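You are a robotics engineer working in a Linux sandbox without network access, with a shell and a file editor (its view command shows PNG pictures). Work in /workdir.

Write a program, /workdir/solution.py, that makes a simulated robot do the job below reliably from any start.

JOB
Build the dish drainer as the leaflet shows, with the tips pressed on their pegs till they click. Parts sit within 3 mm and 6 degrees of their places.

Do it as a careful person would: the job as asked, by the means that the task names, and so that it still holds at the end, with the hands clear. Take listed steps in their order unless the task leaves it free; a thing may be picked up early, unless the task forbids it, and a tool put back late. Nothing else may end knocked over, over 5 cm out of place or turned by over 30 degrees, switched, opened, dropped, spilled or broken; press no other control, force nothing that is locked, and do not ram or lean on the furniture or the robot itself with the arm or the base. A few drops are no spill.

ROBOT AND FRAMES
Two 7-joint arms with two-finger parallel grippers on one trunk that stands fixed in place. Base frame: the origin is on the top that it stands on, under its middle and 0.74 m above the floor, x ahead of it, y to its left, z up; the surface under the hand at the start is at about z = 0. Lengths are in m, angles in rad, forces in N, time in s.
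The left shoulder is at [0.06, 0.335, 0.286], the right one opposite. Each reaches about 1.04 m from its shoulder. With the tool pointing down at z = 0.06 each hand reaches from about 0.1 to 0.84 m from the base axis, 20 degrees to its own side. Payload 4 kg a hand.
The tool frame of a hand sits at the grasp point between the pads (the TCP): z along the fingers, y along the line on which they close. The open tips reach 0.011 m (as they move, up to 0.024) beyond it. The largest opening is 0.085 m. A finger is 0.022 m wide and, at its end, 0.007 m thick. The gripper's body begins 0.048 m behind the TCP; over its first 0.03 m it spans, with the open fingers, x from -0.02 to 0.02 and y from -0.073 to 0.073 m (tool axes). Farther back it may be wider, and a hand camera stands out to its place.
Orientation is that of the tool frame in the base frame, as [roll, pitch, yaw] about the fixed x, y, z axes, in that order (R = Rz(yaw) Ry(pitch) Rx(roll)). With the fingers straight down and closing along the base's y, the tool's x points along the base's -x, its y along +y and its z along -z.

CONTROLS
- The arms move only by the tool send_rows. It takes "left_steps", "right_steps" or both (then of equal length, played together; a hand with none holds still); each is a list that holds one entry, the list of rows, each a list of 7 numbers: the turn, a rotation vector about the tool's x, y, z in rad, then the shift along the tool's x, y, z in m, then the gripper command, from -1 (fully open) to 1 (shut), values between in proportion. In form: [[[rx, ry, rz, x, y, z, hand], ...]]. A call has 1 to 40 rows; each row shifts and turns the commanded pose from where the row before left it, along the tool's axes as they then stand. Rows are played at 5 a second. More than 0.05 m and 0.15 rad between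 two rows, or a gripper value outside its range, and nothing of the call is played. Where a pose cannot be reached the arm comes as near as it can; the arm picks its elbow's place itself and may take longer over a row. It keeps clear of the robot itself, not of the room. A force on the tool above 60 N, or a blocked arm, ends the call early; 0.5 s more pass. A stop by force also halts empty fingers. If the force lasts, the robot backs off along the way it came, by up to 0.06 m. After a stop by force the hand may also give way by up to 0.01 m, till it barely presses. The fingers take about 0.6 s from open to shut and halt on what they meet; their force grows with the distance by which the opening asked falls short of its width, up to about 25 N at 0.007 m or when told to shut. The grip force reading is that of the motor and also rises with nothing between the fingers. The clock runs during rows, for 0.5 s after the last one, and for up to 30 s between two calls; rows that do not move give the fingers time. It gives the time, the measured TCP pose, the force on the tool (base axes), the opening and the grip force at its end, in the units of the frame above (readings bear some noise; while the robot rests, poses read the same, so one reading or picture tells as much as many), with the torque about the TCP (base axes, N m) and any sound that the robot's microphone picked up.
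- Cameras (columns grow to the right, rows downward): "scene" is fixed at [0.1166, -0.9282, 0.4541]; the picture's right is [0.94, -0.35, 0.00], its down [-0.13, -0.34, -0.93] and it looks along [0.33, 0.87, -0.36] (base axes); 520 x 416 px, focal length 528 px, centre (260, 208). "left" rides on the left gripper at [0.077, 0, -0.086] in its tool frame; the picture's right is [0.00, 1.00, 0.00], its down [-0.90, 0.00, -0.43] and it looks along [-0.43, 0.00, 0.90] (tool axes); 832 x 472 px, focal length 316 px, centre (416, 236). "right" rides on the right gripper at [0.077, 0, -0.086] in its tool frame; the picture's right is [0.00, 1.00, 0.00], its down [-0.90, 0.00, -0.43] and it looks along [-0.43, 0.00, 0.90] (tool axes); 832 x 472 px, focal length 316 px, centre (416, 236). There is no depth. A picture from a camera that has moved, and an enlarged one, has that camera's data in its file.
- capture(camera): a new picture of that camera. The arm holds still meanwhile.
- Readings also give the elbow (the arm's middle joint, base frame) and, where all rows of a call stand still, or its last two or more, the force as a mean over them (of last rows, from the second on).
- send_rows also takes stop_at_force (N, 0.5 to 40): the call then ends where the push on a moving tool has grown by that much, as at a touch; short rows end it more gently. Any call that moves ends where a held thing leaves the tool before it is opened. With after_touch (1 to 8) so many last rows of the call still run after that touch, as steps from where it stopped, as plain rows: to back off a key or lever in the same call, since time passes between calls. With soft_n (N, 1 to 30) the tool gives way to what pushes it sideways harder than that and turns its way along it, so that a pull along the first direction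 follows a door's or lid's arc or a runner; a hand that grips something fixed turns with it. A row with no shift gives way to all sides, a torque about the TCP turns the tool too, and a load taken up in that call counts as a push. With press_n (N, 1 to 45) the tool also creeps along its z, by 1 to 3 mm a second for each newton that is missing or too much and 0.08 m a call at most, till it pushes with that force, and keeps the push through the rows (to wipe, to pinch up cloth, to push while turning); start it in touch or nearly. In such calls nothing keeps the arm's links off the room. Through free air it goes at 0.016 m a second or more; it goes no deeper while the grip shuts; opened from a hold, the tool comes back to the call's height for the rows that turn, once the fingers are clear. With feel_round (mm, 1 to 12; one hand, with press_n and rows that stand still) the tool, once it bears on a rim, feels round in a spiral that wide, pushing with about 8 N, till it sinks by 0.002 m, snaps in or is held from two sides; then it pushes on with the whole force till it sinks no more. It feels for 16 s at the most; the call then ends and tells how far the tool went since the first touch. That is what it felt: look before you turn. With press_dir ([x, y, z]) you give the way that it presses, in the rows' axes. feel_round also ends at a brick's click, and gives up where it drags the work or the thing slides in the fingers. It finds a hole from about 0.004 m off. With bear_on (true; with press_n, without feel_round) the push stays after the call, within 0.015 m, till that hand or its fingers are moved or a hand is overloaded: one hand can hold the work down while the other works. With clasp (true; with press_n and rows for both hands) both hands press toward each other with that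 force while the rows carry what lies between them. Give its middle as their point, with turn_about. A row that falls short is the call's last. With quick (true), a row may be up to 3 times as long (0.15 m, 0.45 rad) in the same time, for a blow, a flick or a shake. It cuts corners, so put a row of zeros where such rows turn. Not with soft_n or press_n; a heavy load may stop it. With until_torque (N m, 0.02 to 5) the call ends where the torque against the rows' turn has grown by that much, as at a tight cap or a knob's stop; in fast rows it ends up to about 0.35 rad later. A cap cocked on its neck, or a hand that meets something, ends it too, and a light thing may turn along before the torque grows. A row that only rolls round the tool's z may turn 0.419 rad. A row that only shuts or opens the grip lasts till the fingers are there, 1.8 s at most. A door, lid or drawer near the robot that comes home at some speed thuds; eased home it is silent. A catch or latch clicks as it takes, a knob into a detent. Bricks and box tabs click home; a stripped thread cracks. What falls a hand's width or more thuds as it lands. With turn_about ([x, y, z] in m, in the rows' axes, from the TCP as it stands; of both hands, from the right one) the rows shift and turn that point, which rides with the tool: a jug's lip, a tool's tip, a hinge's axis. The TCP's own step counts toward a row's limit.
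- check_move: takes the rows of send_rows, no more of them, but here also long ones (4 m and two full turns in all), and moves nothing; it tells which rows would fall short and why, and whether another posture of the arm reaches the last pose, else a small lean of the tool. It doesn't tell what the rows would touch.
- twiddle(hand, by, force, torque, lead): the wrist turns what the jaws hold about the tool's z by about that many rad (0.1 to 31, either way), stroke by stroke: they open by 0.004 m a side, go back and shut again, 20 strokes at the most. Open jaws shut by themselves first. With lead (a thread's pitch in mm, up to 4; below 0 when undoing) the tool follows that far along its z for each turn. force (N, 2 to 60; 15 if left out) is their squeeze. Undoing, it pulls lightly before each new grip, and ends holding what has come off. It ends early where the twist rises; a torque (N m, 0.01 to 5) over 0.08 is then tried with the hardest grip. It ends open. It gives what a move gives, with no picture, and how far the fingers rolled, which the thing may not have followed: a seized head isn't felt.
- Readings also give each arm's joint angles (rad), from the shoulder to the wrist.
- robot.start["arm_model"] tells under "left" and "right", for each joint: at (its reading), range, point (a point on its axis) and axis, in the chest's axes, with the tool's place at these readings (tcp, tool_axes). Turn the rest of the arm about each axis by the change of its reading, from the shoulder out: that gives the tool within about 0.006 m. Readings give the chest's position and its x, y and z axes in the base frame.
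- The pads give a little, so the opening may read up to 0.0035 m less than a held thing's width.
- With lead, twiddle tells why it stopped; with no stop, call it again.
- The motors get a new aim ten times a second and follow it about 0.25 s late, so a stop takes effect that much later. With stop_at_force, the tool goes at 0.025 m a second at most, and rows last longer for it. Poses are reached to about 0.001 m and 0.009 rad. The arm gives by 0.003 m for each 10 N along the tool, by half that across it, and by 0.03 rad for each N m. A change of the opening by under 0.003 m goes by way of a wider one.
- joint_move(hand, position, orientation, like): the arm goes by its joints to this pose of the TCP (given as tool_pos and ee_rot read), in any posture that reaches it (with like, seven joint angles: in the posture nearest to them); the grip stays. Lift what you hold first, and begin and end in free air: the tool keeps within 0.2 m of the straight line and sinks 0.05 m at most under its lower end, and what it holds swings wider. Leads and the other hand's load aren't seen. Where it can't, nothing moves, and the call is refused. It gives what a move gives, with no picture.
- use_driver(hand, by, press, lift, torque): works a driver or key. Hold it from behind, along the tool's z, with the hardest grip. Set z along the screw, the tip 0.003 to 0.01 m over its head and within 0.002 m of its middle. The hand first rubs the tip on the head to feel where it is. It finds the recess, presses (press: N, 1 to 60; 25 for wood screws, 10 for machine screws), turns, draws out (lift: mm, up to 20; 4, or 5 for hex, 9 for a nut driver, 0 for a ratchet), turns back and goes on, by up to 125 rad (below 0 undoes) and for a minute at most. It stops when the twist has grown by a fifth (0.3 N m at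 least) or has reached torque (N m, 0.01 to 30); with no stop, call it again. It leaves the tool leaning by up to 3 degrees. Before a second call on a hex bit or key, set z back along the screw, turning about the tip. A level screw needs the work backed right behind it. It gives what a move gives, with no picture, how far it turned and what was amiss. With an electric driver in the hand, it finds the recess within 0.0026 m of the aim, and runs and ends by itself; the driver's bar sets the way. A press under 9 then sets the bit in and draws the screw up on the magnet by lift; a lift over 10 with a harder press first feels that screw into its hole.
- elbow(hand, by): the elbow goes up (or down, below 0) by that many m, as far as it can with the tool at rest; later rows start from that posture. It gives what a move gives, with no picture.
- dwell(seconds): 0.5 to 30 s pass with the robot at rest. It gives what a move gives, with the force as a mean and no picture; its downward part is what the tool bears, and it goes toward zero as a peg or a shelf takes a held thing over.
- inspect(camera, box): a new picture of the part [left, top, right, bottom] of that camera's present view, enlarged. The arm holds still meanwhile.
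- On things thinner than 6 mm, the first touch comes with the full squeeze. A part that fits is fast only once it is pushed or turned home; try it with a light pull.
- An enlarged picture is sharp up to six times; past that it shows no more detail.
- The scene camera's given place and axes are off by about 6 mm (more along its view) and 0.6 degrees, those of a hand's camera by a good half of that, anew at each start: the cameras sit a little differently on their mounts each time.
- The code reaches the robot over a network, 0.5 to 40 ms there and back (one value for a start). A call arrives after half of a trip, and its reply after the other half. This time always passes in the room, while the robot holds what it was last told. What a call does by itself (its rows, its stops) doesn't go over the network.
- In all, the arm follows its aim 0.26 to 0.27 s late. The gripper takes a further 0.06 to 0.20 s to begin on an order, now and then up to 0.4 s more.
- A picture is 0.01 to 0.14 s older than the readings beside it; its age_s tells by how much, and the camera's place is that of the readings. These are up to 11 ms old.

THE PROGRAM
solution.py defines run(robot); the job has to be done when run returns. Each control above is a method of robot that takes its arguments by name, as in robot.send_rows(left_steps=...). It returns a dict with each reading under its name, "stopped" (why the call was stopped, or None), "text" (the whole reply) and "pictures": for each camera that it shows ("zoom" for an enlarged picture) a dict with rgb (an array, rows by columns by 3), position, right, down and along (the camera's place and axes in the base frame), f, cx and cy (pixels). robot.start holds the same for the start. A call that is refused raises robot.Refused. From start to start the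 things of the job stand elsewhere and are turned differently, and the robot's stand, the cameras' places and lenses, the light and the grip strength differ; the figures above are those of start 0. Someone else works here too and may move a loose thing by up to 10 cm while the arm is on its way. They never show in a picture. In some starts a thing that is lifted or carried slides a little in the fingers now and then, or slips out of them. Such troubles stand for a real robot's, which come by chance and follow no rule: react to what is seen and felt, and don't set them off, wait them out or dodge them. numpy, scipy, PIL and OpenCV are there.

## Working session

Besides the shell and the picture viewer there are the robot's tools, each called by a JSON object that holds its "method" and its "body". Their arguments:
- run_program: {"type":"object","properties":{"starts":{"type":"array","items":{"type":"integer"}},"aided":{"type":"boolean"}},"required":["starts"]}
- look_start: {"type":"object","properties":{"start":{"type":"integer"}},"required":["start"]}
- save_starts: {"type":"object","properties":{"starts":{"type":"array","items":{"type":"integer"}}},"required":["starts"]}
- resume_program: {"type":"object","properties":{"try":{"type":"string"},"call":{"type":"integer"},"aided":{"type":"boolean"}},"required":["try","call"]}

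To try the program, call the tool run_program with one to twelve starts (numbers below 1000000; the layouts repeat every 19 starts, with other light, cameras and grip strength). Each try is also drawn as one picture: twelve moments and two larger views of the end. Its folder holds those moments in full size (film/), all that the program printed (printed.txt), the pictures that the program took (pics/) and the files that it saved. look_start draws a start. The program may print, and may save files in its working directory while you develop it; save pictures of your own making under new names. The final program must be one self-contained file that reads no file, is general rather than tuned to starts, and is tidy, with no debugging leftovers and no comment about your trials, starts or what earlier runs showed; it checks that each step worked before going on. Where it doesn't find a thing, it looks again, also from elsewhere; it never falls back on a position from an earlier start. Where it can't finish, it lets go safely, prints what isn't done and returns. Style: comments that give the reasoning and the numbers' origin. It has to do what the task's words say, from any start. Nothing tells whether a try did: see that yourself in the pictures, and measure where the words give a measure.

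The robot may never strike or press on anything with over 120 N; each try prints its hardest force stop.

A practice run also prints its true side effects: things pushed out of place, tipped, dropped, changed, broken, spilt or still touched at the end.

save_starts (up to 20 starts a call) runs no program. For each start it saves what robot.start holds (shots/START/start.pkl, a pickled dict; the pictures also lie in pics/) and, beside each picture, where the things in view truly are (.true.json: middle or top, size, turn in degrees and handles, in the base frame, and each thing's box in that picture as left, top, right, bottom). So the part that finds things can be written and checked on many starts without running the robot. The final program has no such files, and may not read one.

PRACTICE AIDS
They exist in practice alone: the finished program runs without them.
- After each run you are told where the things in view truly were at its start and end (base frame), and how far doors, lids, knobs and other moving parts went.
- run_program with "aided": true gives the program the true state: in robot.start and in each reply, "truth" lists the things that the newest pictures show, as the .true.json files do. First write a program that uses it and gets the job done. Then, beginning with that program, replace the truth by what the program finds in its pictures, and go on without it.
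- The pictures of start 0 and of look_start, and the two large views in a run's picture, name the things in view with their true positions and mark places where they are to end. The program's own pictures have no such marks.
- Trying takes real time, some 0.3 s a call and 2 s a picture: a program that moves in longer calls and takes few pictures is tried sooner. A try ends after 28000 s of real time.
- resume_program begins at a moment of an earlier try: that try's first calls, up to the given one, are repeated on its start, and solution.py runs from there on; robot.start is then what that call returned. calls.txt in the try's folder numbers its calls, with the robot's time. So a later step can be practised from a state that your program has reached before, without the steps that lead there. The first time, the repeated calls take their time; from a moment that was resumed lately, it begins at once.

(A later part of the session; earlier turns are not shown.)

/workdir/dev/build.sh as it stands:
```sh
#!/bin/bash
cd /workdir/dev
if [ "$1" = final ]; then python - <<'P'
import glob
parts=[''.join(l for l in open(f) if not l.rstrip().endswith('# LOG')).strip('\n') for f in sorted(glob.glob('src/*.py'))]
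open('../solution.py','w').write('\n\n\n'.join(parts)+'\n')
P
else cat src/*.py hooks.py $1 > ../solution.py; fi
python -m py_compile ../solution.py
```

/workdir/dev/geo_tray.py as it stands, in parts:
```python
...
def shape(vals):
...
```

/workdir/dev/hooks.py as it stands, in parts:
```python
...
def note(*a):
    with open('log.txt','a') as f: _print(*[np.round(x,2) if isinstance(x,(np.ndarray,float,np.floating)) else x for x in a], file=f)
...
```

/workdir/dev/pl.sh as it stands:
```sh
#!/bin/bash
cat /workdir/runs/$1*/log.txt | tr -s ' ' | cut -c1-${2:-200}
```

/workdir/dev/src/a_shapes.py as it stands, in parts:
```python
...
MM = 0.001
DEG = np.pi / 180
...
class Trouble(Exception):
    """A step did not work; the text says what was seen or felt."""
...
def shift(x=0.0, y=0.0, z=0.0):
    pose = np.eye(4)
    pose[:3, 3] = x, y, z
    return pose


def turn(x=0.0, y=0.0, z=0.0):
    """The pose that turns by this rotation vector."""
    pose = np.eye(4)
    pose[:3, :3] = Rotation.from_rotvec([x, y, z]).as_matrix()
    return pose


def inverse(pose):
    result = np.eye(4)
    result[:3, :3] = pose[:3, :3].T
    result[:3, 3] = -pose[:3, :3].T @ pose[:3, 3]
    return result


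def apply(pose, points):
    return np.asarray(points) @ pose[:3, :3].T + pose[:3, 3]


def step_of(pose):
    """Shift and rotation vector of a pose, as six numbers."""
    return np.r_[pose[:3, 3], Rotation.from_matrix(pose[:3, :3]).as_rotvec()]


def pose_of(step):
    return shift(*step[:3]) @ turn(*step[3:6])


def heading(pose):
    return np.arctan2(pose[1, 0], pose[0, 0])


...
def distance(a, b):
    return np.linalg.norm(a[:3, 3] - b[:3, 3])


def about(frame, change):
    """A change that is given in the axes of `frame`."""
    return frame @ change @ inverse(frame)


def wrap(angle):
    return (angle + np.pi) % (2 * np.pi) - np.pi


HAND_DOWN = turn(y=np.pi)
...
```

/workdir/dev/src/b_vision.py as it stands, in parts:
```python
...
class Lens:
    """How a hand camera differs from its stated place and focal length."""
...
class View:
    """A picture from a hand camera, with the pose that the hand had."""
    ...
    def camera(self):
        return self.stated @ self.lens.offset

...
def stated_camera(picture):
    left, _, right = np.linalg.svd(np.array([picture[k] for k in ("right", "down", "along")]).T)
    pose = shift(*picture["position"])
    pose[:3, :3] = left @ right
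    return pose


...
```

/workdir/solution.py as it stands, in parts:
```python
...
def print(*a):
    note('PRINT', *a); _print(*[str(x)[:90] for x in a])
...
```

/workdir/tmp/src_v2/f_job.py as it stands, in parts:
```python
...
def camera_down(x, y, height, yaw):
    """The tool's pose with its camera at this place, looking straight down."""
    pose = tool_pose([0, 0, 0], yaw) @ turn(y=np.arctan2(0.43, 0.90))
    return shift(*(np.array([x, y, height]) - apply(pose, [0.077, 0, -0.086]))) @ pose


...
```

View /workdir/start0/pics/000_scene.png

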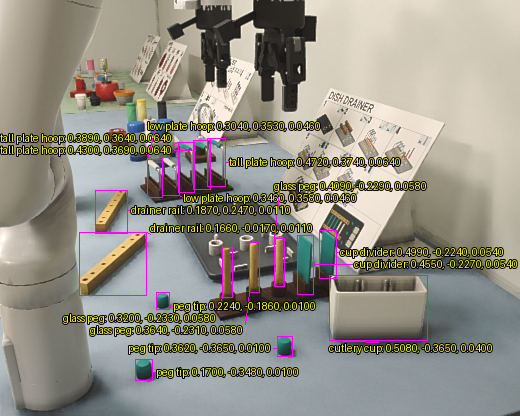

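```bash
cd /workdir; dev/pl.sh 017_start110 150 | head -150; head -5 runs/017_start110/calls.txt | cut -c1-200; cat runs/017_start110/printed.txt | head -30
```

```text
calibrated right 0.86 [414.13 29.73 -0.06 -0. -0. -89.95] [-0.17 -2.51 -4.78 0.06 3.37 3.6 ] 100.27
calibrated left 0.9 [414.5 30.03 -0.07 -0. -0. -89.91] [-0.97 2.47 0.26 1.99 -1.05 0.18] 100.02
 found hoop holder (437 350 0 | 0 0 86) 0.95 (405 -178 0 | 0 0 79) 0.36
 found peg holder (402 -219 0 | 0 0 79) 0.79 (334 -122 0 | 0 0 171) 0.30
 found tall hoop (523 345 7 | 0 0 86) 0.94 (482 347 7 | 0 0 86) 0.94 (439 350 7 | 0 0 86) 0.94 (353 339 7 | 0 0 86) 0.42
 found low hoop (352 356 7 | 1 0 86) 0.93 (396 353 7 | 0 0 86) 0.93 (428 330 7 | 0 0 88) 0.69
 found divider (492 -235 8 | 0 0 79) 0.91 (448 -226 8 | 1 0 79) 0.90 (469 -253 8 | 0 0 -3) 0.11
 found peg (315 -202 7 | 0 0 0) 0.89 (403 -217 7 | 0 0 0) 0.87 (360 -211 7 | 0 0 0) 0.86 (437 -203 7 | 0 0 0) 0.16
 found rail (225 291 0 | 0 0 98) 0.98 (205 -61 0 | 0 0 138) 0.98
 found cup (540 -386 0 | 0 0 131) 0.74 (348 66 0 | 0 0 89) 0.43
 found tip (260 -378 0 | 0 0 0) 0.90 (298 -321 0 | 0 0 0) 0.90 (378 -344 0 | 0 0 0) 0.90 (565 349 0 | 0 0 0) 0.30
CHECKPOINT 36 rail 1 real 258
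rail 1 left cost 0.26 [205.62 -61.27 26.33 180. 0. -41.6 ] [464.41 88.11 34.81 180. -0. -89.91] 112.5
 pre-pick [ 0.77 0.84 0.11 -0. 0. 0.08] 0.99 15
 between [-0.32 -0.04 0.24 -0.06 0.26 0.01] 1.0 0.45 0.98 16
 closed 22.0 29.9 [-0.5 -0.6 0.7] [ 0.51 -0.07 -0.04]
 held [-0.17 0.1 0.26 -0.01 0. 0.25] 0.93 0.45 17 
 drainer [-0.02 0.01 -0.02] 0.71 0.06
 held [ 0. 0. 0.03 -0. 0. -0.01] 0.93 0.45 18 
 base tray [ 0.06 0.11 -0.01] 0.63 0.06
 room 5.65
 sink 16 -> [ 0.72 0.67 14.82] [-0.1 -2.1 0.5]
 sink 3 -> [-0.06 0.47 2.22] [-0.5 -1.1 -1.2]
 sink -2 -> [ 1.14 0.67 -0.18] [ 0. -1. -0.2]
 placed [ 0.06 -0.51 0.17 0.23 0.57 0.07] miss 0.6 0.99 0.93 19 
CHECKPOINT 58 rail 2 real 328
rail 2 left cost 4.69 [234.19 233.8 28.81 180. 15. -81.65] [364.53 30.11 37.29 180. 15. -89.93] 172.6
 pre-pick [ 0.36 0.8 -0.02 -0. 0. -0.01] 0.99 20
 between [ 0.23 0.06 -0.11 -0.01 -0.07 -0.03] 1.0 0.45 0.97 21
 closed 21.9 29.9 [ 1. -0.3 -0.2] [-1.34 -0.3 0.31]
 STOPPED stopped in row 13 (left hand): the held thing left the tool; the commanded pose is now the measured one
 DROPPED !! [364.76 86.98 66.41 0.31 -0.18 90.47] 0.0 190.6
PRINT rail 2: it is not in the fingers
CHECKPOINT 68 trouble real 353
 gone tall hoop [439.19 350.52 7.81 0.85 0.03 86.58] 0.34
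 found tall hoop (414 -125 8 | 0 0 170) 0.40 (415 -78 6 | 89 0 -10) 0.39
 found rail (337 132 8 | 0 0 92) 0.86
 found tall hoop (437 350 7 | 1 0 86) 0.82 (459 377 7 | 0 0 -3) 0.30
rail 2 left cost 2.22 [ 337.59 132.16 38.27 -180. -0. -87.59] [364.14 87.83 37.82 180. -0. -89.97] 261.0
 pre-pick [ 0.79 0.16 0.09 0. 0. -0.19] 0.58 31
 between [ 0.57 0.05 0.27 0.1 0.47 -0.43] 0.61 0.48 0.76 32
 closed 22.1 29.8 [0.8 1.4 2.7] [1.21 0.79 1.14]
 held [ 0.54 0.09 3.84 0. -2.37 -0.06] 0.94 0.45 33 !!
 drainer [-0.16 0.55 -0. ] 0.99 0.48
 held [-0.08 0. 0.16 0.01 0.02 0. ] 0.92 0.45 34 
 base tray [0. 0. 0.] 0.0 0.0
 room 5.6
 sink 16 -> [-0.16 -0.76 15.93] [ 1.8 -0.5 -1.7]
 sink 3 -> [ 0.04 -0.11 3.43] [2.7 0.2 0.3]
 sink -2 -> [-0.24 -0.82 -0.27] [-0.1 -0.5 -0.6]
 placed [-0.92 0.44 -0.31 -0.02 0.35 0.04] miss 1.01 1.0 0.85 35 
CHECKPOINT 112 hoop 4 real 510
hoop 4 left cost 0.35 [353.86 355.71 87.52 179.47 -0.04 -93.52] [414.38 52.27 88.12 180. 0. 0.62] 300.4
 pre-pick [ 0.98 0.55 0.07 -0.48 -0. -0.09] 0.95 36
 between [ 0.27 -0.24 0.11 -0.12 0.27 -0.13] 0.88 0.27 0.73 37
 closed 11.9 29.9 [0. 0.2 0.3] [-0.47 -1.1 1.81]
 held [ 0.48 0.03 0.55 -0.36 1.54 -0.03] 0.71 0.2 38 
 drainer [ 0.04 -0.59 0.03] 0.92 1.97
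 held [-0.33 0.04 -0.17 -0.64 -0.93 0.08] 0.9 0.22 39 
 base rail [ 0.5 0.29 -0.01] 0.99 0.38
 base rail [ 0.3 0.02 -0.05] 0.89 0.5
 room 22.0
 sink 17 -> [-0.78 -0.34 18.57] [ 0.2 0.7 -0.4]
 felt round !! the left tool went since the first touch: [-0.0006, 0.0013, -0.0017]
 sink 17 -> [-1.53 0.19 -1.61] [2.9 0.3 2.5]
 sink 3 -> [-1.53 0.19 -1.61] [2.9 0.3 2.5]
 sink -2 -> [-1.41 0.33 -1.61] [ 1.9 -1. 2.2]
 STOPPED stopped in row 4 (left hand): the torque grew by the amount asked; the commanded pose is now the measured one
 placed [ 0.77 -0.4 0.42 0.19 0.61 0.03] miss 1.29 0.9 0.78 40 
CHECKPOINT 133 hoop 3 real 617
hoop 3 left cost 0.26 [524.53 345.4 122.46 178.91 -0.02 -93.74] [414.75 87.83 123.12 180. 0. 0.8 ] 354.3
 pre-pick [-0.48 0.11 0.08 0.57 -0. 0.09] 0.96 41
 between [ 0.29 -0.72 0.1 -0.06 0.05 -0.02] 0.97 0.31 0.82 42
 closed 11.9 29.9 [-0.4 -0.6 0.6] [ 0.91 0.17 -0.21]
 held [ 0.67 0.18 -0.25 0.36 -0.62 0.03] 0.71 0.25 43 
 drainer [-0.5 -0.12 0.29] 0.65 1.98
 held [-0.05 -0.06 0.07 0.52 0.13 0.04] 0.74 0.27 44 
 base rail [-0.46 -0.08 -0.3 ] 0.98 0.41
 base rail [ 0.76 0.97 -0.27] 0.97 0.48
 room 22.0
 sink 17 -> [ 0.12 -0.48 20.79] [ 0.5 -0.3 0.9]
 felt round !! the left tool went since the first touch: [0.0027, 0.0004, -0.0006]
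 sink 17 -> [ 3.55 0.36 19.99] [-0.9 -0.2 0.2]
 again !!
 held [ 0.68 -0.06 -0.06 4.9 -0.24 0. ] 0.8 0.24 45 !!
 drainer [-0.03 -0.12 -0.05] 0.75 1.95
 held [-0.14 -0.13 0.02 0.52 0.68 0. ] 0.8 0.27 46 
 base rail [ 1.16 -0.99 0.02] 1.0 0.41
 base rail [ 0.15 -0.36 0.09] 0.98 0.45
 room 22.0
 sink 17 -> [-0.71 0.12 16.22] [ 0.2 0.4 -0.2]
 sink 3 -> [-0.51 1.32 3.22] [-0.9 -0.4 -0.6]
 sink -2 -> [ 0.29 0.82 -1.18] [-0.4 0.8 1.9]
 STOPPED stopped in row 9 (left hand): the torque grew by the amount asked; the commanded pose is now the measured one
 placed [ 0.1 -0.53 -0.05 0.07 0.03 1.23] miss 0.67 0.93 0.96 47 
CHECKPOINT 165 hoop 2 real 755
hoop 2 left cost 0.28 [482.99 347.99 122.48 178.35 0. -93.6 ] [414.74 123.36 123.12 180. 0. 0.1 ] 423.7
 pre-pick [ 0.15 0.13 0.08 0.03 0. -0.06] 0.96 48
 between [ 0.1 -0.57 0.16 0.01 0.18 0.02] 0.94 0.31 0.83 49
 closed 12.0 29.8 [-0.1 -0.7 -0.2] [-0.5 1.69 -0.85]
 held [ 0.58 -0.11 -0.5 -0.6 -0.61 -0.17] 0.69 0.25 50 
 drainer [-0.57 -0.19 0.24] 0.64 2.0
 held [ 0.16 -0.02 0.26 -1.73 1.03 0.06] 0.79 0.23 51 
 base rail [-0.02 1.55 -0.21] 0.99 0.38
 base rail [ 1.12 0.79 -0.25] 0.97 0.4
 room 7.55
 sink 17 -> [-0.66 -0.21 21.32] [ 0. -0.9 0.5]
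 felt round !! the left tool went since the first touch: [0.0018, -0.001, -0.0006]
 sink 17 -> [ 2.33 -2.04 20.52] [-0.2 -0.5 0.1]
 again !!
 held [ 0.11 -0.01 -0.01 -0.91 -0.41 0.07] 0.74 0.25 52 
 drainer [ 0.42 0.11 -0.12] 0.69 1.95
 held [-0.02 -0.02 0.16 -2.85 0.44 -0.08] 0.81 0.25 53 !!
 base rail [ 0.32 -0.22 0.09] 0.97 0.38
 base rail [-0.96 0.79 0.11] 0.96 0.38
 room 7.58
 sink 17 -> [ 0.71 -0.32 16.81] [ 0. 0.1 -0.7]
 sink 3 -> [ 0.21 -1.02 2.91] [ 0.8 -0.4 -0.3]
 sink -2 -> [-0.19 -0.82 -1.09] [-0.8 0. -0.1]
 STOPPED stopped in row 9 (left hand): the torque grew by the amount asked; the commanded pose is now the measured one
 placed [ 0.11 0.37 -0.07 -0.09 0.19 1.31] miss 0.61 0.95 0.96 54 
CHECKPOINT 197 hoop 1 real 881
hoop 1 left cost 0.27 [440.91 350.84 122.46 178.33 -0.05 -93.55] [414.67 160.74 123.12 180. 0. 0.07] 494.1
 pre-pick [ 0.2 -0.04 0.06 -0. -0. -0.11] 0.96 55
 between [ 0.14 -0.38 0.17 0.06 0.08 0.01] 0.95 0.31 0.82 56
 closed 11.9 30.1 [-0.2 0.1 -0.1] [-0.11 -0.29 0.18]
 held [ 0.17 -0.1 -0.3 -0.7 0.07 -0.11] 0.8 0.25 57 
 drainer [-0.24 -0.1 0.08] 0.71 2.18
 held [ 0.35 0.08 -0.2 -0.18 0.14 -0. ] 0.88 0.24 58 
 base rail [ 0.26 -0.01 0.05] 0.98 0.26
 base rail [ 1.33 -0.98 0.03] 0.96 0.29
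 room 7.2
 sink 17 -> [-1.42 0.39 16.01] [ 0.4 -0.1 -0.7]
 sink 3 -> [-1.15 -0.72 3.02] [-0.1 0.6 -0.2]
 sink -2 -> [-1.12 -0.01 -0.79] [ 0.3 0. -0.7]
 STOPPED stopped in row 7 (left hand): the torque grew by the amount asked; the commanded pose is now the measured one
 placed [0.62 0.45 0.04 1.22 0.6 0.6 ] miss 2.08 0.95 0.96 59 !!
hoop 1 left cost 0.44 [413.12 162.1 123.13 178.78 -0.6 1.31] [414.98 160.15 123.12 180. 0. 0.71] 532.1
 pre-pick [-0.04 0.23 -0.06 -0.05 0. 0.03] 0.96 60
 between [ 0.47 0.19 -0.12 -0.11 -0.14 0.07] 0.94 0.31 0.95 61
 closed 12.0 30.0 [ 0.2 0.4 -0.1] [ 0.12 0.66 -0.67]
 sink 3 -> [ 0.27 -0.23 1.04] [0.6 1.1 0.1]
 sink -2 -> [ 0.37 -0.23 0.64] [-0.3 -0.9 0.8]
 STOPPED stopped in row 7 (left hand): the torque grew by the amount asked; the commanded pose is now the measured one
 placed [-0.09 -0.32 -0.2 -1.95 -0.16 0.46] miss 2.92 0.93 0.96 62 !!
hoop 1 left cost 2.14 [ 415.46 156.56 122.85 -178.05 0.16 1.17] [414.98 160.15 123.12 180. 0. 0.71] 549.4
 pre-pick [ 0.11 0.05 -0.04 -0.07 0. 0.02] 0.96 63
 between [ 0.15 0.04 -0.09 -0.01 0.11 0.01] 0.94 0.31 0.95 64
 closed 11.8 30.0 [-0.5 -0.3 0.9] [ 0.23 -0.57 -0.9 ]
 sink 3 -> [-0.08 0.6 2.16] [ 0.8 -0.7 0.4]
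1 1.4 s send_rows
2 2.8 s send_rows
3 6.2 s joint_move
4 9.2 s joint_move
5 10.1 s send_rows
rail 2: it is not in the fingers
Not done: []
```

```bash
cd /workdir; cp -r dev/src tmp/src_v3; python - <<'P'
import pickle,glob,re,collections
d=pickle.load(open('shots/0/start.pkl','rb'))
print(d['arm_model']['left']['range']); print(d['arm_model']['left']['axis']); print(d['arm_model']['left']['at'])
stat=collections.defaultdict(collections.Counter)
for f in sorted(glob.glob('runs/01[57]_*/log.txt')):
    kind=None
    for l in open(f):
        m=re.match(r'(\w+)( \d)? (left|right) cost',l)
        if m: kind=m.group(1); stat[kind]['grips']+=1
        for k in ('felt round','again','stuck','DRAINER','blocked'):
            if k in l: stat[kind][k]+=1
for k,v in stat.items(): print(k,dict(v))
P
grep -l check_move runs/*/solution.py | head; grep -h -B3 -A3 "felt round" runs/01[57]_*/log.txt | grep -v "base\|room" | tr -s ' ' | cut -c1-110 | head -70
```

```text
[[-3.05433, 3.05433], [-2.19911, 2.19911], [-3.05433, 3.05433], [0.03491, 2.53073], [-3.05433, 3.05433], [-2.04204, 2.04204], [-3.05433, 3.05433]]
[[0.0, 0.0, -1.0], [0.0234, 0.9997, 0.0], [0.2525, -0.0059, 0.9676], [0.4651, 0.8776, -0.116], [0.8394, -0.4788, -0.2573], [0.4955, 0.8686, 0.0], [0.0, 0.0, -1.0]]
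[0.02339, 0.25534, -0.47717, 1.60483, 0.12025, 1.31057, 2.62323]
rail {'grips': 28, 'again': 8, 'felt round': 4}
hoop {'grips': 78, 'felt round': 12, 'again': 17, 'stuck': 12}
peg {'grips': 36, 'again': 10, 'felt round': 5}
tip {'grips': 51, 'again': 14}
cup {'grips': 17, 'again': 25, 'felt round': 19, 'DRAINER': 15, 'stuck': 6}
divider {'grips': 16, 'stuck': 9, 'felt round': 1, 'DRAINER': 1, 'again': 2}
runs/005_start0/solution.py
 sink 17 -> [-0.26 0.11 18.98] [-0.6 -0.4 -1.1]
 felt round the left tool went since the first touch: [-0.0004, -0.0018, -0.0007]
 sink 17 -> [-0.61 -1.49 -1.42] [ 0.3 -1.5 3.1]
 sink -3 -> [-0.61 -1.25 -1.42] [1.2 1. 4.7]
 placed [ 0.23 1.06 -0.05 -0.05 0.41 0.25] 0.94 0.96 30
--
 sink 16 -> [ 0.39 0.09 18.68] [ 0.9 -1.3 0.7]
 STOPPED stopped in row 2 (right hand): it sank and bears again, or is held from two sides; the commanded pose
 felt round the right tool went since the first touch: [0.0013, -0.0023, -0.018] | stopped in row 2 (right han
 sink 16 -> [ 1.26 -0.05 0.4 ] [0.6 0. 0.1]
 sink -3 -> [ 1.26 -0.05 0.4 ] [-0.1 -0.6 0.1]
 placed [-0.15 -0.02 0. -0.03 0.11 -0. ] 1.0 0.92 42
--
 sink 16 -> [ 0.37 -0.2 18.38] [-0.1 -0.4 0.7]
 STOPPED stopped in row 2 (right hand): it sank and bears again, or is held from two sides; the commanded pose
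 felt round the right tool went since the first touch: [0.0011, 0.0002, -0.0176] | stopped in row 2 (right han
 sink 16 -> [ 0.21 -0.01 0.28] [0.4 0.3 0.1]
 sink -3 -> [0.31 0.09 0.28] [0.2 0.5 1.2]
 placed [-0.26 0.61 0.02 -0.05 0.12 -0. ] 1.0 0.92 46
--
 sink 6 -> [-0.64 0.52 12.1 ] [-0.7 0. 0.6]
 STOPPED stopped in row 2 (right hand): it sank and bears again, or is held from two sides; the commanded pose
 felt round the right tool went since the first touch: [0.0007, -0.0023, -0.0117] | stopped in row 2 (right ha
 sink 6 -> [ 0.67 -1.01 0.21] [-0.6 1.1 -0.2]
 sink -3 -> [ 0.67 -1.29 0.18] [0.2 0. 0.6]
 placed [-0.57 0.32 -0.06 0.08 -0.07 -0.69] 0.96 0.36 66
--
 sink 17 -> [ 0.23 -0.59 23.77] [ 0.1 -0.4 0.9]
 STOPPED stopped in row 2 (left hand): it sank and bears again, or is held from two sides; the commanded pose 
 felt round the left tool went since the first touch: [0.0014, -0.0024, -0.0218] | stopped in row 2 (left hand
 sink 17 -> [ 0.71 -5.73 2.1 ] [ 0. -0.1 -0.5]
 sink -3 -> [ 0.82 -5.8 2. ] [-0.3 1. 1.1]
 placed [ 0.38 -0.15 0. 0.62 0.63 -1.47] 0.27 0.33 34
--
 sink 16 -> [ 0.17 -1.31 18.2 ] [ 0.7 -1.3 0.5]
 STOPPED stopped in row 2 (right hand): it sank and bears again, or is held from two sides; the commanded pose
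 felt round !! the right tool went since the first touch: [0.0006, -0.0017, -0.0178] | stopped in row 2 (right
 sink 16 -> [ 0.3 -1.71 0.28] [ 0.5 -0.3 0. ]
 sink 3 -> [ 0.3 -1.71 0.28] [ 0.5 -0.3 0. ]
 sink -2 -> [ 0.3 -1.81 0.28] [-0.4 -0.2 0.8]
--
 sink 6 -> [ 0.89 0.41 11.54] [-0.2 0.3 -0.6]
 STOPPED stopped in row 2 (right hand): it sank and bears again, or is held from two sides; the commanded pose
 felt round !! the right tool went since the first touch: [-0.0001, -0.0013, -0.0106] | stopped in row 2 (righ
 sink 6 -> [-0.44 -1.15 0.79] [-1.1 0.1 1.1]
 sink 3 -> [-0.44 -1.15 0.79] [-1.1 0.1 1.1]
 sink -2 -> [-0.49 -1.15 0.79] [-0.2 0. -0.2]
--
 sink 6 -> [ 0.96 -1.14 11.87] [ 0.4 -0.8 0.8]
 felt round !! the right tool went since the first touch: [-0.0006, -0.0022, -0.0002]
 sink 6 -> [ 1.25 -3.2 12.05] [0.4 0.7 0.8]
 again !!
 held [-0.18 -0.2 8.54 0.14 1.5 -0.05] 0.92 0.57 116 !!
--
 sink 6 -> [-0.13 -0.68 16.33] [-0.3 -0.1 0. ]
 felt round !! the right tool went since the first touch: [0.0009, 0.0013, -0.0003]
 sink 6 -> [ 1.15 0.75 15.95] [ 0.2 0.2 -0.1]
 again !!
 held [-0.62 0.07 1.59 -0.24 1.6 -0.16] 0.59 0.59 118 
--
 sink 6 -> [ 1.37 0.59 16.98] [-0.1 -0.1 1.9]
 felt round !! the right tool went since the first touch: [-0.0008, 0.0008, 0.0]
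 sink 6 -> [ 1.01 2. 16.87] [ 0.7 -0.2 0.8]
 again !!
 held [-0.37 0.02 3.83 -0.52 1.07 -0.46] 0.75 0.59 121 !!
--
 sink 6 -> [ 0.8 -0.93 20.6 ] [0.1 0.1 2.8]
 felt round !! the right tool went since the first touch: [0.0005, 0.0022, -0.0001]
 sink 6 -> [ 1.09 1.7 20.08] [-1.3 0.1 1.1]
 again !!
```

```bash
cd /workdir; for r in runs/01[57]_*; do n=$(awk '/^cup .* cost/{p=1} /^divider/{p=0} p' $r/log.txt | grep -c "again"); d=$(grep -c DRAINER $r/log.txt); echo -n "$(basename $r):$n/$d "; done; echo; awk '/^cup .* cost/{p=1} /^divider/{p=0} p' runs/017_start115/log.txt | tr -s ' ' | cut -c1-130 | head -60; grep -h -A3 -B3 check_move runs/005_start0/solution.py | head -20; head -c 1500 runs/005_start0/printed.txt
```

```text
015_start101:0/0 015_start102:2/0 015_start103:0/0 015_start104:0/0 017_start105:2/0 017_start106:14/15 017_start107:0/0 017_start108:0/0 017_start109:0/0 017_start110:2/0 017_start111:1/0 017_start112:2/1 017_start113:0/0 017_start114:0/0 017_start115:0/0 017_start116:2/0 
cup right cost 0.27 [ 289.83 -101.42 77.49 -180. 0. 94.5 ] [ 415.28 -128.81 86.18 180. 0. -0.02] 622.1
 pre-pick [ 0.93 0.36 0.27 0. 0. -0.12] 0.69 85
 between [ 0.13 0.14 0.16 0.06 0.26 -0.08] 0.86 0.65 0.8 86
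 closed 2.6 36.4 [-0.3 -0.2 -0.3] [-0.47 -1.49 -0.46]
 held [-0.68 -0.44 0.13 0.33 -0.24 -0.1 ] 0.97 0.46 87 
 drainer [ 0.18 -0.81 -0.02] 0.63 1.33
 held [ 0.05 -0.02 0.06 -0.13 0.09 -0.11] 0.94 0.58 88 
 base tray [-0.3 0.46 0.11] 0.92 0.08
 room 22.0
 sink 6 -> [0.53 1.11 6.74] [-0.4 0. -0.3]
 sink 3 -> [0.53 0.56 3.89] [-0.4 -0.4 -0.9]
 sink -2 -> [0.84 0.61 0.34] [0.4 0.6 0.5]
 placed [ 1.25 -0.22 -0.21 -0.16 0.05 0.27] miss 1.31 0.97 0.24 89 
PRINT cup: it is not in its seat
CHECKPOINT 347 trouble real 1086
 found cup (469 89 87 | -179 0 -89) 0.63 (416 -106 8 | 0 0 0) 0.36
PRINT cup: there is none that a hand can get at
CHECKPOINT 356 trouble real 1121
CHECKPOINT 356 divider 1 real 1121
CHECKPOINT 356 divider 2 real 1121
PRINT Not done: ['cup', 'divider 1', 'divider 2']
    for d in [0.002]*3+[-0.002]*3:
        r=robot.send_rows(left_steps=[[[d,0,0,0,0,0,-1]]]); print('rot',d,r['left_tool_pos'],r['left_ee_rot'])
    b.last=r
    print(robot.check_move(left_steps=[[[0,0,0,0,0,0.05,-1],[0,0,4,0,0,0.0,-1],[0,0,0,1.0,0,0.0,-1]]]))
    print(robot.check_move(left_steps=[[[0,0,0,0,0,0.05,-1]]]))
    b.go('right',[0.35,-0.45,0.35],down(-1.57))
    T=[0.44,0.04,0.0]
    i=0
go left [0.42 0.1  0.25] err mm [-0.9  0.1 -0.8] rot [ 0.      0.0036 -0.0014] None [0.7, 0.4, -0.9] [0.4, 0.349, -0.229, 1.635, 0.082, 1.169, 0.925]
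dwell [0.4191, 0.1002, 0.2494] [3.14, 0.0, -1.573] [0.2, -0.5, -0.5]
dwell [0.4191, 0.1002, 0.2494] [3.14, 0.0, -1.573] [0.2, 0.1, -0.4]
dwell [0.4191, 0.1003, 0.2494] [3.14, 0.0, -1.573] [0.2, 0.0, 0.1]
dwell [0.4191, 0.1003, 0.2494] [3.14, 0.0, -1.573] [0.4, 0.8, -0.2]
zero [0.4191, 0.1003, 0.2494] [3.14, 0.0, -1.573]
zero [0.4191, 0.1002, 0.2494] [3.14, 0.0, -1.573]
zero [0.4191, 0.1003, 0.2494] [3.14, 0.0, -1.573]
step 0.0002 [0.4191, 0.1003, 0.2494] [3.14, 0.0, -1.573]
step 0.0002 [0.4197, 0.099, 0.2494] [3.14, 0.0, -1.573]
step 0.0002 [0.4198, 0.0991, 0.2494] [3.14, 0.0, -1.573]
step 0.0002 [0.4198, 0.0991, 0.2495] [3.14, 0.0, -1.573]
step 0.0002 [0.4198, 0.0991, 0.2494] [3.14, 0.0, -1.573]
step -0.0002 [0.4198, 0.0991, 0.2495] [3.14, 0.0, -1.573]
step -0.0002 [0.4201, 0.0999, 0.2494] [3.14, 0.0, -1.573]
step -0.0002 [0.42, 0.0998, 0.2495] [3.14, 0.0, -1.573]
step -0.0002 [0.42, 0.0998, 0.2494] [3.14, 0.0, -1.573]
step -0.0002 [0.4192, 0.1003, 0.2494] [3.14, 0.0, -1.573]
step 0.001 [0.42, 0.0999, 0.2503] [3.14, 0.0, -1.573]
step 0.001 [0.4197, 0.0989, 0.25] [3.14, 0.0, -1.573]
step 0.001 [0.4204, 0.0975, 0.2501] [3.14, 0.0, -1.573]
step -0.001 [0.4208, 0.0986, 0.2498] [3.14, 0.0, -1.573]
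step -0.001 [0.421, 0.0995, 0.2497] [3.14, 0.0, -1.573]
step -0.001 [0.4203, 0.1009, 0.2499] [3.14, 0.0, -1.573]
rot 0.002 [0.4203, 0.100
```

```bash
cd /workdir; grep -a "^{" runs/005_start0/printed.txt | cut -c1-900; for r in 105 110 112; do echo == $r; awk '/^cup .* cost/{p=1} /^divider/{p=0} p' runs/017_start$r/log.txt | tr -s ' ' | grep -v "room\|pre-pick\|between\|closed" | cut -c1-110 | head -28; done
```

```text
{'stopped': None, 'text': 'left hand would fall short: row 2, 3 (row 2: joint 6, 7 at its end (1 is at the shoulder); short by 0.002 m and 0.75 rad; no clear posture reaches the last pose from here)', 'left hand would fall short': 'row 2, 3 (row 2: joint 6, 7 at its end (1 is at the shoulder); short by 0.002 m and 0.75 rad; no clear posture reaches the last pose from here)', 'pictures': {}}
{'stopped': None, 'text': 'every row is in reach', 'every row is in reach': '', 'pictures': {}}
== 105
cup right cost 0.28 [ 621.39 -455.79 78.64 180. -0. 14.26] [ 415.38 -226.95 86.26 180. -0. 0.09] 822.7
 held [ 0.72 -0.16 -0.71 0.12 -0.16 -0.07] 0.94 0.26 128 
 drainer [-0.15 -0.61 0.13] 0.74 1.17
 held [-0.01 -0.04 -0.06 0.12 -0.28 0.01] 0.98 0.58 129 
 base tray [ 0.14 0.21 -0.03] 0.93 0.13
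 sink 6 -> [ 0.89 0.41 11.54] [-0.2 0.3 -0.6]
 STOPPED stopped in row 2 (right hand): it sank and bears again, or is held from two sides; the commanded pose
 felt round !! the right tool went since the first touch: [-0.0001, -0.0013, -0.0106] | stopped in row 2 (righ
 sink 6 -> [-0.44 -1.15 0.79] [-1.1 0.1 1.1]
 sink 3 -> [-0.44 -1.15 0.79] [-1.1 0.1 1.1]
 sink -2 -> [-0.49 -1.15 0.79] [-0.2 0. -0.2]
 placed [ 0.18 -0.02 -0.29 0.02 0.14 0.66] miss 0.4 0.95 0.16 130 
PRINT cup: it is not in its seat
CHECKPOINT 464 trouble real 1345
 found cup (416 -228 33 | 90 0 -178) 0.22 (460 -165 79 | 179 0 88) 0.16
 found cup (433 -692 64 | 0 89 0) 0.56 (453 510 65 | -1 89 0) 0.51
PRINT cup: there is none that a hand can get at
CHECKPOINT 489 trouble real 1476
CHECKPOINT 489 divider 1 real 1476
CHECKPOINT 489 divider 2 real 1476
PRINT Not done: ['hoop 4', 'tip 3', 'cup', 'divider 1', 'divider 2']
== 110
cup right cost 0.43 [ 522.7 -402.46 77.46 -180. -0. -48.31] [ 414.08 -128.53 86.03 180. 0. 0.06] 813.7
 held [-0.87 0.75 0.6 -0.03 0.05 0.06] 0.88 0.59 105 
 drainer [ 0.56 -0.47 -0.01] 0.59 1.4
 held [-0.02 0.05 0.13 0.21 -0.04 -0.01] 0.88 0.59 106 
 base tray [-0.34 -0.05 0.1 ] 0.91 0.1
 sink 6 -> [-0.14 1.28 11.81] [-0.1 0.4 0.1]
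 STOPPED stopped in row 2 (right hand): it sank and bears again, or is held from two sides; the commanded pose
 felt round !! the right tool went since the first touch: [0.0023, -0.0008, -0.0119] | stopped in row 2 (right
 sink 6 -> [ 2.26 0.12 -0.23] [-0.1 -0.4 1.7]
 sink 3 -> [ 2.26 0.12 -0.23] [-0.1 -0.4 1.7]
 sink -2 -> [ 1.86 0.32 -0.13] [ 0. 0.1 -0.1]
 placed [-0.32 -0.52 0.1 0.09 -0.21 -0.04] miss 0.75 0.96 0.3 107 
CHECKPOINT 421 divider 1 real 1465
== 112
cup right cost 0.42 [ 522.17 -385.49 77.53 -180. -0. -21.39] [ 414.84 -177.53 86.09 180. 0. 0.08] 679.1
 held [-0.24 0.12 0.93 0.6 -0.03 0.11] 0.91 0.58 93 
 drainer [0.18 0.09 0.06] 0.63 1.38
 held [-0.05 -0. 0.05 0.11 -0.06 -0. ] 0.92 0.56 94 
 base tray [ 0.37 -0.54 0. ] 0.97 0.13
 sink 6 -> [ 0.42 0.16 12.17] [1. 0.1 0.8]
 STOPPED stopped in row 2 (right hand): it sank and bears again, or is held from two sides; the commanded pose
 felt round !! the right tool went since the first touch: [0.0, -0.002, -0.0113] | stopped in row 2 (right han
 sink 6 -> [ 0.47 -2.04 0.77] [-0.3 0.1 0.1]
 sink 3 -> [ 0.47 -2.04 0.77] [-0.3 0.1 0.1]
 sink -2 -> [ 0.47 -2.04 0.77] [-0.1 -0.6 0.3]
 placed [-0.84 0.96 0.9 0.05 -0.24 0.02] miss 1.52 0.89 0.28 95 
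CHECKPOINT 376 divider 1 real 1267
```

```bash
cd /workdir; cat > dev/src/d_motion.py <<'P'
# ---------------------------------------------------------------------------------------------
# Moving
# ---------------------------------------------------------------------------------------------

UPPER_ARM, FOREARM, WRIST_TO_TCP = 0.421, 0.314, 0.310  # from the robot's arm model
# From shoulder to wrist it is 0.243 m at the elbow's end stop and 0.735 m with the arm straight.
LEAST_SPAN, MOST_SPAN = 0.255, 0.72
FULL_OPENING = 0.085
ROWS_A_CALL = 40
STILL = [0.0] * 6


def tool_pose(position, yaw, tilt=(0.0, 0.0)):
    """The tool pointing down, turned by `yaw`, then tilted by a level rotation vector."""
    return shift(*position) @ turn(*tilt) @ turn(z=yaw) @ HAND_DOWN


def yaw_and_tilt(pose):
    x, y, z = pose[:3, 2]
    tilt = np.array([y, -x]) * np.arctan2(np.hypot(x, y), -z) / max(np.hypot(x, y), 1e-9)
    return heading(turn(*-tilt) @ pose @ HAND_DOWN), tilt


def raised(pose, by):
    return shift(z=by) @ pose


def backed(pose, by):
    """The tool's pose drawn back along its fingers."""
    return pose @ shift(z=-by)


def straight(start, goal, stride, angle_stride=0.1):
    """Poses along the straight way from start to goal, without the start."""
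    step = step_of(inverse(start) @ goal)
    count = int(np.ceil(max(np.linalg.norm(step[:3]) / stride,
                            np.linalg.norm(step[3:]) / angle_stride, 1e-6)))
    return [start @ pose_of(step * (k + 1) / count) for k in range(count)]


class Arm:
    """One arm with its gripper and camera. `state` is shared and holds the newest readings."""

    def __init__(self, robot, state, side):
        self.robot, self.state, self.side = robot, state, side
        self.sign = 1 if side == "left" else -1
        chest = np.array(robot.start["chest position"])
        self.shoulder = chest + robot.start["arm_model"][side]["point"][1]
        self.grip_order = -1.0
        self.heard = ""
        self.lens = Lens()
        self.mount = None
        self.full_view = robot.start["pictures"][side]
        self.failed = []  # poses that the arm fell short of, or where it met something

    def call(self, control, **arguments):
        try:
            return getattr(self.robot, control)(**arguments)
        except self.robot.Refused as refusal:
            raise Trouble(f"{control} was refused: {refusal}") from refusal

    # Readings

    def read(self, name):
        return np.array(self.state[f"{self.side}_{name}"])

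    @property
    def pose(self):
        pose = shift(*self.read("tool_pos"))
        pose[:3, :3] = Rotation.from_euler("xyz", self.read("ee_rot")).as_matrix()
        return pose

    @property
    def opening(self):
        return float(self.read("opening"))

    # Posture. With the elbow up the wrist lies in the upright plane through the shoulder, and the
    # last joint reads pi - winding: how far the hand is turned from facing its own shoulder.

    def wrist(self, pose):
        return pose[:3, 3] - WRIST_TO_TCP * pose[:3, 2] - self.shoulder

    def polar(self, pose):
        """Distance and bearing of the wrist from the shoulder's axis, and the winding."""
        x, y, _ = self.wrist(pose)
        bearing = np.arctan2(y, x)
        return np.hypot(x, y), bearing, self.sign * (yaw_and_tilt(pose)[0] - bearing) % (2 * np.pi)

    def posture(self, pose):
        """Joint angles of the elbow-up posture for a pose, or None if it is out of reach."""
        radius, bearing, winding = self.polar(pose)
        height = self.wrist(pose)[2]
        span = np.hypot(radius, height)
        if not LEAST_SPAN < span < MOST_SPAN or radius < 0.15:
            return None
        elbow = np.arccos((span ** 2 - UPPER_ARM ** 2 - FOREARM ** 2) / (2 * UPPER_ARM * FOREARM))
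        shoulder = (np.pi / 2 - np.arctan2(height, radius)
                    - np.arctan2(FOREARM * np.sin(elbow), UPPER_ARM + FOREARM * np.cos(elbow)))
        fingers = pose[:3, 2] @ (turn(z=bearing) @ turn(y=shoulder + elbow))[:3, :3]
        # To tilt the hand sideways the forearm rolls, and the last joint has to make up for that.
        roll = np.arctan2(fingers[1], max(fingers[0], 0.25))
        return [-self.sign * bearing, shoulder, 0.0, elbow, -self.sign * roll,
                np.arccos(np.clip(fingers[2], -1, 1)), np.pi - winding - self.sign * roll]

    def can_take(self, pose):
        """Whether the pose leaves the wrist's joints (ends at 2.04 and 3.05 rad) some room."""
        joints = self.posture(pose)
        return joints is not None and joints[5] < 1.9 and abs(joints[6]) < 2.6

    def within_reach(self, pose):
        """The pose, shifted toward the shoulder or away from it as far as the elbow needs."""
        x, y, z = self.wrist(pose)
        least, most = [np.sqrt(max(span ** 2 - z ** 2, 0.16 ** 2))
                       for span in (LEAST_SPAN + MM, MOST_SPAN - MM)]
        stretch = np.clip(np.hypot(x, y), least, most) / np.hypot(x, y) - 1
        return shift(stretch * x, stretch * y) @ pose

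    def swing(self, start, goal):
        """Poses from start to goal that go round the shoulder and keep off the wrist's stop."""
        ends = [np.r_[self.polar(pose), pose[2, 3], yaw_and_tilt(pose)[1]] for pose in (start, goal)]
        if abs(wrap(ends[0][2])) < 0.7:  # near its stop only the joint tells the winding
            wound = np.pi - self.read("joint angles")[6]
            ends[0][2] = wound + wrap(ends[0][2] - wound)

        def between(share):
            radius, bearing, winding, height, *tilt = ends[0] + (ends[1] - ends[0]) * share
            pose = tool_pose([0, 0, height], bearing + self.sign * winding, tilt)
            wrist = self.shoulder[:2] + radius * np.array([np.cos(bearing), np.sin(bearing)])
            pose[:2, 3] = wrist + WRIST_TO_TCP * pose[:2, 2]
            return self.within_reach(pose)

        coarse = [between(share) for share in np.linspace(0, 1, 9)]
        steps = np.array([step_of(inverse(a) @ b) for a, b in zip(coarse, coarse[1:])])
        rows = 8 * max(np.linalg.norm(steps[:, :3], axis=1).max() / 0.045,
                       np.linalg.norm(steps[:, 3:], axis=1).max() / 0.135)
        # Easing in and out spares the grip; the middle rows are then 1.25 times the mean.
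        shares = np.linspace(0, 1, int(rows * 1.25) + 2)[1:]
        return [between(0.5 * s + 0.5 * s * s * (3 - 2 * s)) for s in shares]

    # Rows

    def rows(self, poses):
        rows, last = [], self.pose
        for goal in poses:
            for pose in straight(last, goal, 0.049, 0.148):  # the longest rows that are played
                step = step_of(inverse(last) @ pose)
                rows.append([float(v) for v in (*step[3:], *step[:3], self.grip_order)])
                last = pose
        return rows

    def send(self, rows, **options):
        """Plays rows; gives why they were stopped, or None."""
        for first in range(0, len(rows), ROWS_A_CALL):
            steps = {f"{self.side}_steps": [rows[first:first + ROWS_A_CALL]]}
            reply = self.call("send_rows", **steps, **options)
            self.state.update(reply)
            self.heard += str(reply.get("heard") or "")
            if reply.get("heard"): note('    heard', reply["heard"])  # LOG
            if reply["stopped"] and "as was asked" not in reply["stopped"] and "amount asked" not in reply["stopped"]: note('    STOPPED', reply["stopped"][:100])  # LOG
            if reply["stopped"]:
                return reply["stopped"]
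        return None

    def follow(self, poses):
        return self.send(self.rows(poses) + [STILL + [self.grip_order]])

    def settle(self, goal, point=(0, 0, 0), within=0.5 * MM, tries=3):
        """Corrects till `point` (tool frame) is where the goal has it. The arm's aim moves in
        steps of about 1 mm and half a degree, so the turn is put right first, then the point."""
        for attempt in range(tries):
            pose = self.pose
            if attempt == 0 and angle_between(pose, goal) > 0.4 * DEG:
                self.follow(straight(pose, goal, 0.01, 0.05))
                continue
            miss = apply(goal, point) - apply(pose, point)
            if np.abs(miss * [1, 1, 0.5]).max() < within:
                break
            self.follow(straight(pose, shift(*miss) @ pose, 0.01))

    def feel(self, by, force, stride=3 * MM):
        """Shifts the tool till it meets `force` newtons; tells whether it did. The arm stops a
        row late, so a short `stride` makes the touch gentle."""
        goal = shift(*by) @ self.pose
        return self.send(self.rows(straight(self.pose, goal, stride)), stop_at_force=force)

    def press(self, force, rows, **options):
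        """Bears down with `force` newtons for so many rows."""
        self.send([STILL + [self.grip_order]] * rows, press_n=force,
                  press_dir=(-self.pose[2, :3]).tolist(), **options)

    def twist(self, torque):
        """Turns about the vertical by up to 3 degrees, till it meets this torque."""
        pose = self.pose
        poses = [about(shift(*pose[:3, 3]), turn(z=k * 0.25 * DEG)) @ pose for k in range(1, 13)]
        self.send(self.rows(poses), until_torque=torque)

    def set_opening(self, width):
        self.grip_order = float(np.clip(1 - 2 * width / FULL_OPENING, -1, 1))
        self.send([STILL + [self.grip_order]] * 2)

    def unfold(self, goal):
        """Goes by the joints to the elbow-up posture of a pose, from whatever posture."""
        angles = Rotation.from_matrix(goal[:3, :3]).as_euler("xyz")
        self.state.update(self.call(
            "joint_move", hand=self.side, position=goal[:3, 3].tolist(),
            orientation=angles.tolist(), like=[float(angle) for angle in self.posture(goal)]))

    # Pictures

    def look(self, points=None):
        """A new view; with points (base frame), enlarged to show just these."""
        picture = None
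        if points is not None:
            local = apply(inverse(self.pose @ self.mount @ self.lens.offset), points)
            pixels = (local[:, :2] / np.maximum(local[:, 2:], 0.02) * self.full_view["f"]
                      + [self.full_view["cx"], self.full_view["cy"]])
            size = np.array(self.full_view["rgb"].shape[1::-1])
            low, high = pixels.min(0).clip(0, size), pixels.max(0).clip(0, size)
            half = np.maximum((high - low) / 2 + 8, size / 10)  # five times at the most
            if (half < 0.42 * size).all():
                middle = np.clip((low + high) / 2, half, size - half)
                box = [int(v) for v in (*(middle - half), *(middle + half))]
                picture = self.call("inspect", camera=self.side, box=box)["pictures"]["zoom"]
        if picture is None:
            picture = self.call("capture", camera=self.side)["pictures"][self.side]
        if self.mount is None:
            self.mount = inverse(self.pose) @ stated_camera(picture)
        return View(picture, self.lens, stated_camera(picture) @ inverse(self.mount), self.opening)
P
python - <<'P'
s=open('/workdir/dev/src/a_shapes.py').read()
s=s.replace('''def about(frame, change):''','''def angle_between(a, b):
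    return np.arccos(np.clip(((a[:3, :3] * b[:3, :3]).sum() - 1) / 2, -1, 1))


def about(frame, change):''')
open('/workdir/dev/src/a_shapes.py','w').write(s)
P
cat > tmp/exp5.py <<'P'


def run(robot):
    state=dict(robot.start); arms=[Arm(robot,state,s) for s in ('left','right')]
    for arm in arms: arm.follow(straight(arm.pose, raised(arm.pose, max(0.40 - arm.pose[2, 3], 0)), 0.04))
    rest=lambda arm: camera_down(0.36, arm.sign * 0.42, 0.47, arm.sign * np.pi / 2)
    for arm in sorted(arms, key=lambda arm: -abs(arm.pose[1, 3])): arm.unfold(rest(arm))
    rng=np.random.default_rng(1); out=[]
    for arm in arms:
        n=0
        while n<130:
            p=[rng.uniform(.2,.55),arm.sign*rng.uniform(-.15,.3),rng.uniform(.02,.12)]
            pose=tool_pose(p,rng.uniform(0,2*np.pi))@turn(y=rng.choice([-60,-45,-45,-30,30,45,45,60])*DEG)
            j=arm.posture(pose)
            if j is None or j[5]>1.95: continue
            n+=1
            top=arm.within_reach(raised(pose,.12)); way=arm.swing(arm.pose,top)+straight(top,pose,.04)
            way=way[::-1][::(len(way)+39)//40][::-1]
            rows=[]; last=arm.pose
            for w in way:
                s=step_of(inverse(last)@w); rows.append([float(v) for v in (*s[3:],*s[:3],-1)]); last=w
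            t=robot.check_move(**{arm.side+'_steps':[rows]})['text']
            out.append((arm.side,pose,j,arm.polar(pose),len(rows),t))
        n=0
        while n<8:
            p=[rng.uniform(.3,.45),arm.sign*rng.uniform(-.1,.2),rng.uniform(.2,.22)]
            pose=tool_pose(p,rng.uniform(0,2*np.pi))@turn(y=rng.choice([-45,45])*DEG)
            if not arm.can_take(pose): continue
            n+=1
            st=arm.follow(arm.swing(arm.pose,pose))
            note(arm.side,np.array(arm.posture(pose)),arm.read('joint angles'),arm.polar(pose)[2],distance(arm.pose,pose)*1000,angle_between(arm.pose,pose)/DEG,st)
        arm.follow(arm.swing(arm.pose,rest(arm)))
    pickle.dump(out,open('out.pkl','wb'))
P
dev/build.sh ../tmp/exp5.py
```

```text
(no output)
```

{"method": "run_program", "body": {"starts": [0]}}

```text
start 0: the program ran to its end; ended at 90 s after 282 calls; force stops 0; side effects: none; picture: runs/018_start0/film.png
truly, at the start (base frame, m): drainer rail middle [0.187, 0.247, 0.011], turned 71.0 degrees; drainer rail middle [0.166, -0.017, 0.011], turned -125.0 degrees; tall plate hoop middle [0.43, 0.369, 0.064], turned -83.0 degrees; tall plate hoop middle [0.389, 0.364, 0.064], turned -83.0 degrees; tall plate hoop middle [0.472, 0.374, 0.064], turned -83.0 degrees; low plate hoop middle [0.346, 0.358, 0.046], turned -83.0 degrees; low plate hoop middle [0.304, 0.353, 0.046], turned -83.0 degrees; glass peg middle [0.32, -0.233, 0.058], turned 93.0 degrees; glass peg middle [0.364, -0.231, 0.058], turned 93.0 degrees; glass peg middle [0.409, -0.229, 0.058], turned 93.0 degrees; cutlery cup middle [0.508, -0.365, 0.04], turned -109.0 degrees; cup divider middle [0.455, -0.227, 0.054], turned -87.0 degrees; cup divider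 middle [0.499, -0.224, 0.054], turned -87.0 degrees; peg tip middle [0.17, -0.348, 0.01], turned 57.0 degrees; peg tip middle [0.224, -0.186, 0.01], turned 172.0 degrees; peg tip middle [0.362, -0.365, 0.01], turned 87.0 degrees
truly, at the end (base frame, m): drainer rail middle [0.187, 0.247, 0.011], turned 71.0 degrees; drainer rail middle [0.166, -0.017, 0.011], turned -125.0 degrees; tall plate hoop middle [0.43, 0.369, 0.064], turned -83.0 degrees; tall plate hoop middle [0.389, 0.364, 0.064], turned -83.0 degrees; tall plate hoop middle [0.472, 0.374, 0.064], turned -83.0 degrees; low plate hoop middle [0.346, 0.358, 0.046], turned -83.0 degrees; low plate hoop middle [0.304, 0.353, 0.046], turned -83.0 degrees; glass peg middle [0.32, -0.233, 0.058], turned 93.0 degrees; glass peg middle [0.364, -0.231, 0.058], turned 93.0 degrees; glass peg middle [0.409, -0.229, 0.058], turned 93.0 degrees; cutlery cup middle [0.508, -0.365, 0.04], turned -109.0 degrees; cup divider middle [0.455, -0.227, 0.054], turned -87.0 degrees; cup divider middle [0.499, -0.224, 0.054], turned -87.0 degrees; peg tip middle [0.17, -0.348, 0.01], turned 57.0 degrees; peg tip middle [0.224, -0.186, 0.01], turned 172.0 degrees; peg tip middle [0.362, -0.365, 0.01], turned 87.0 degrees
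```

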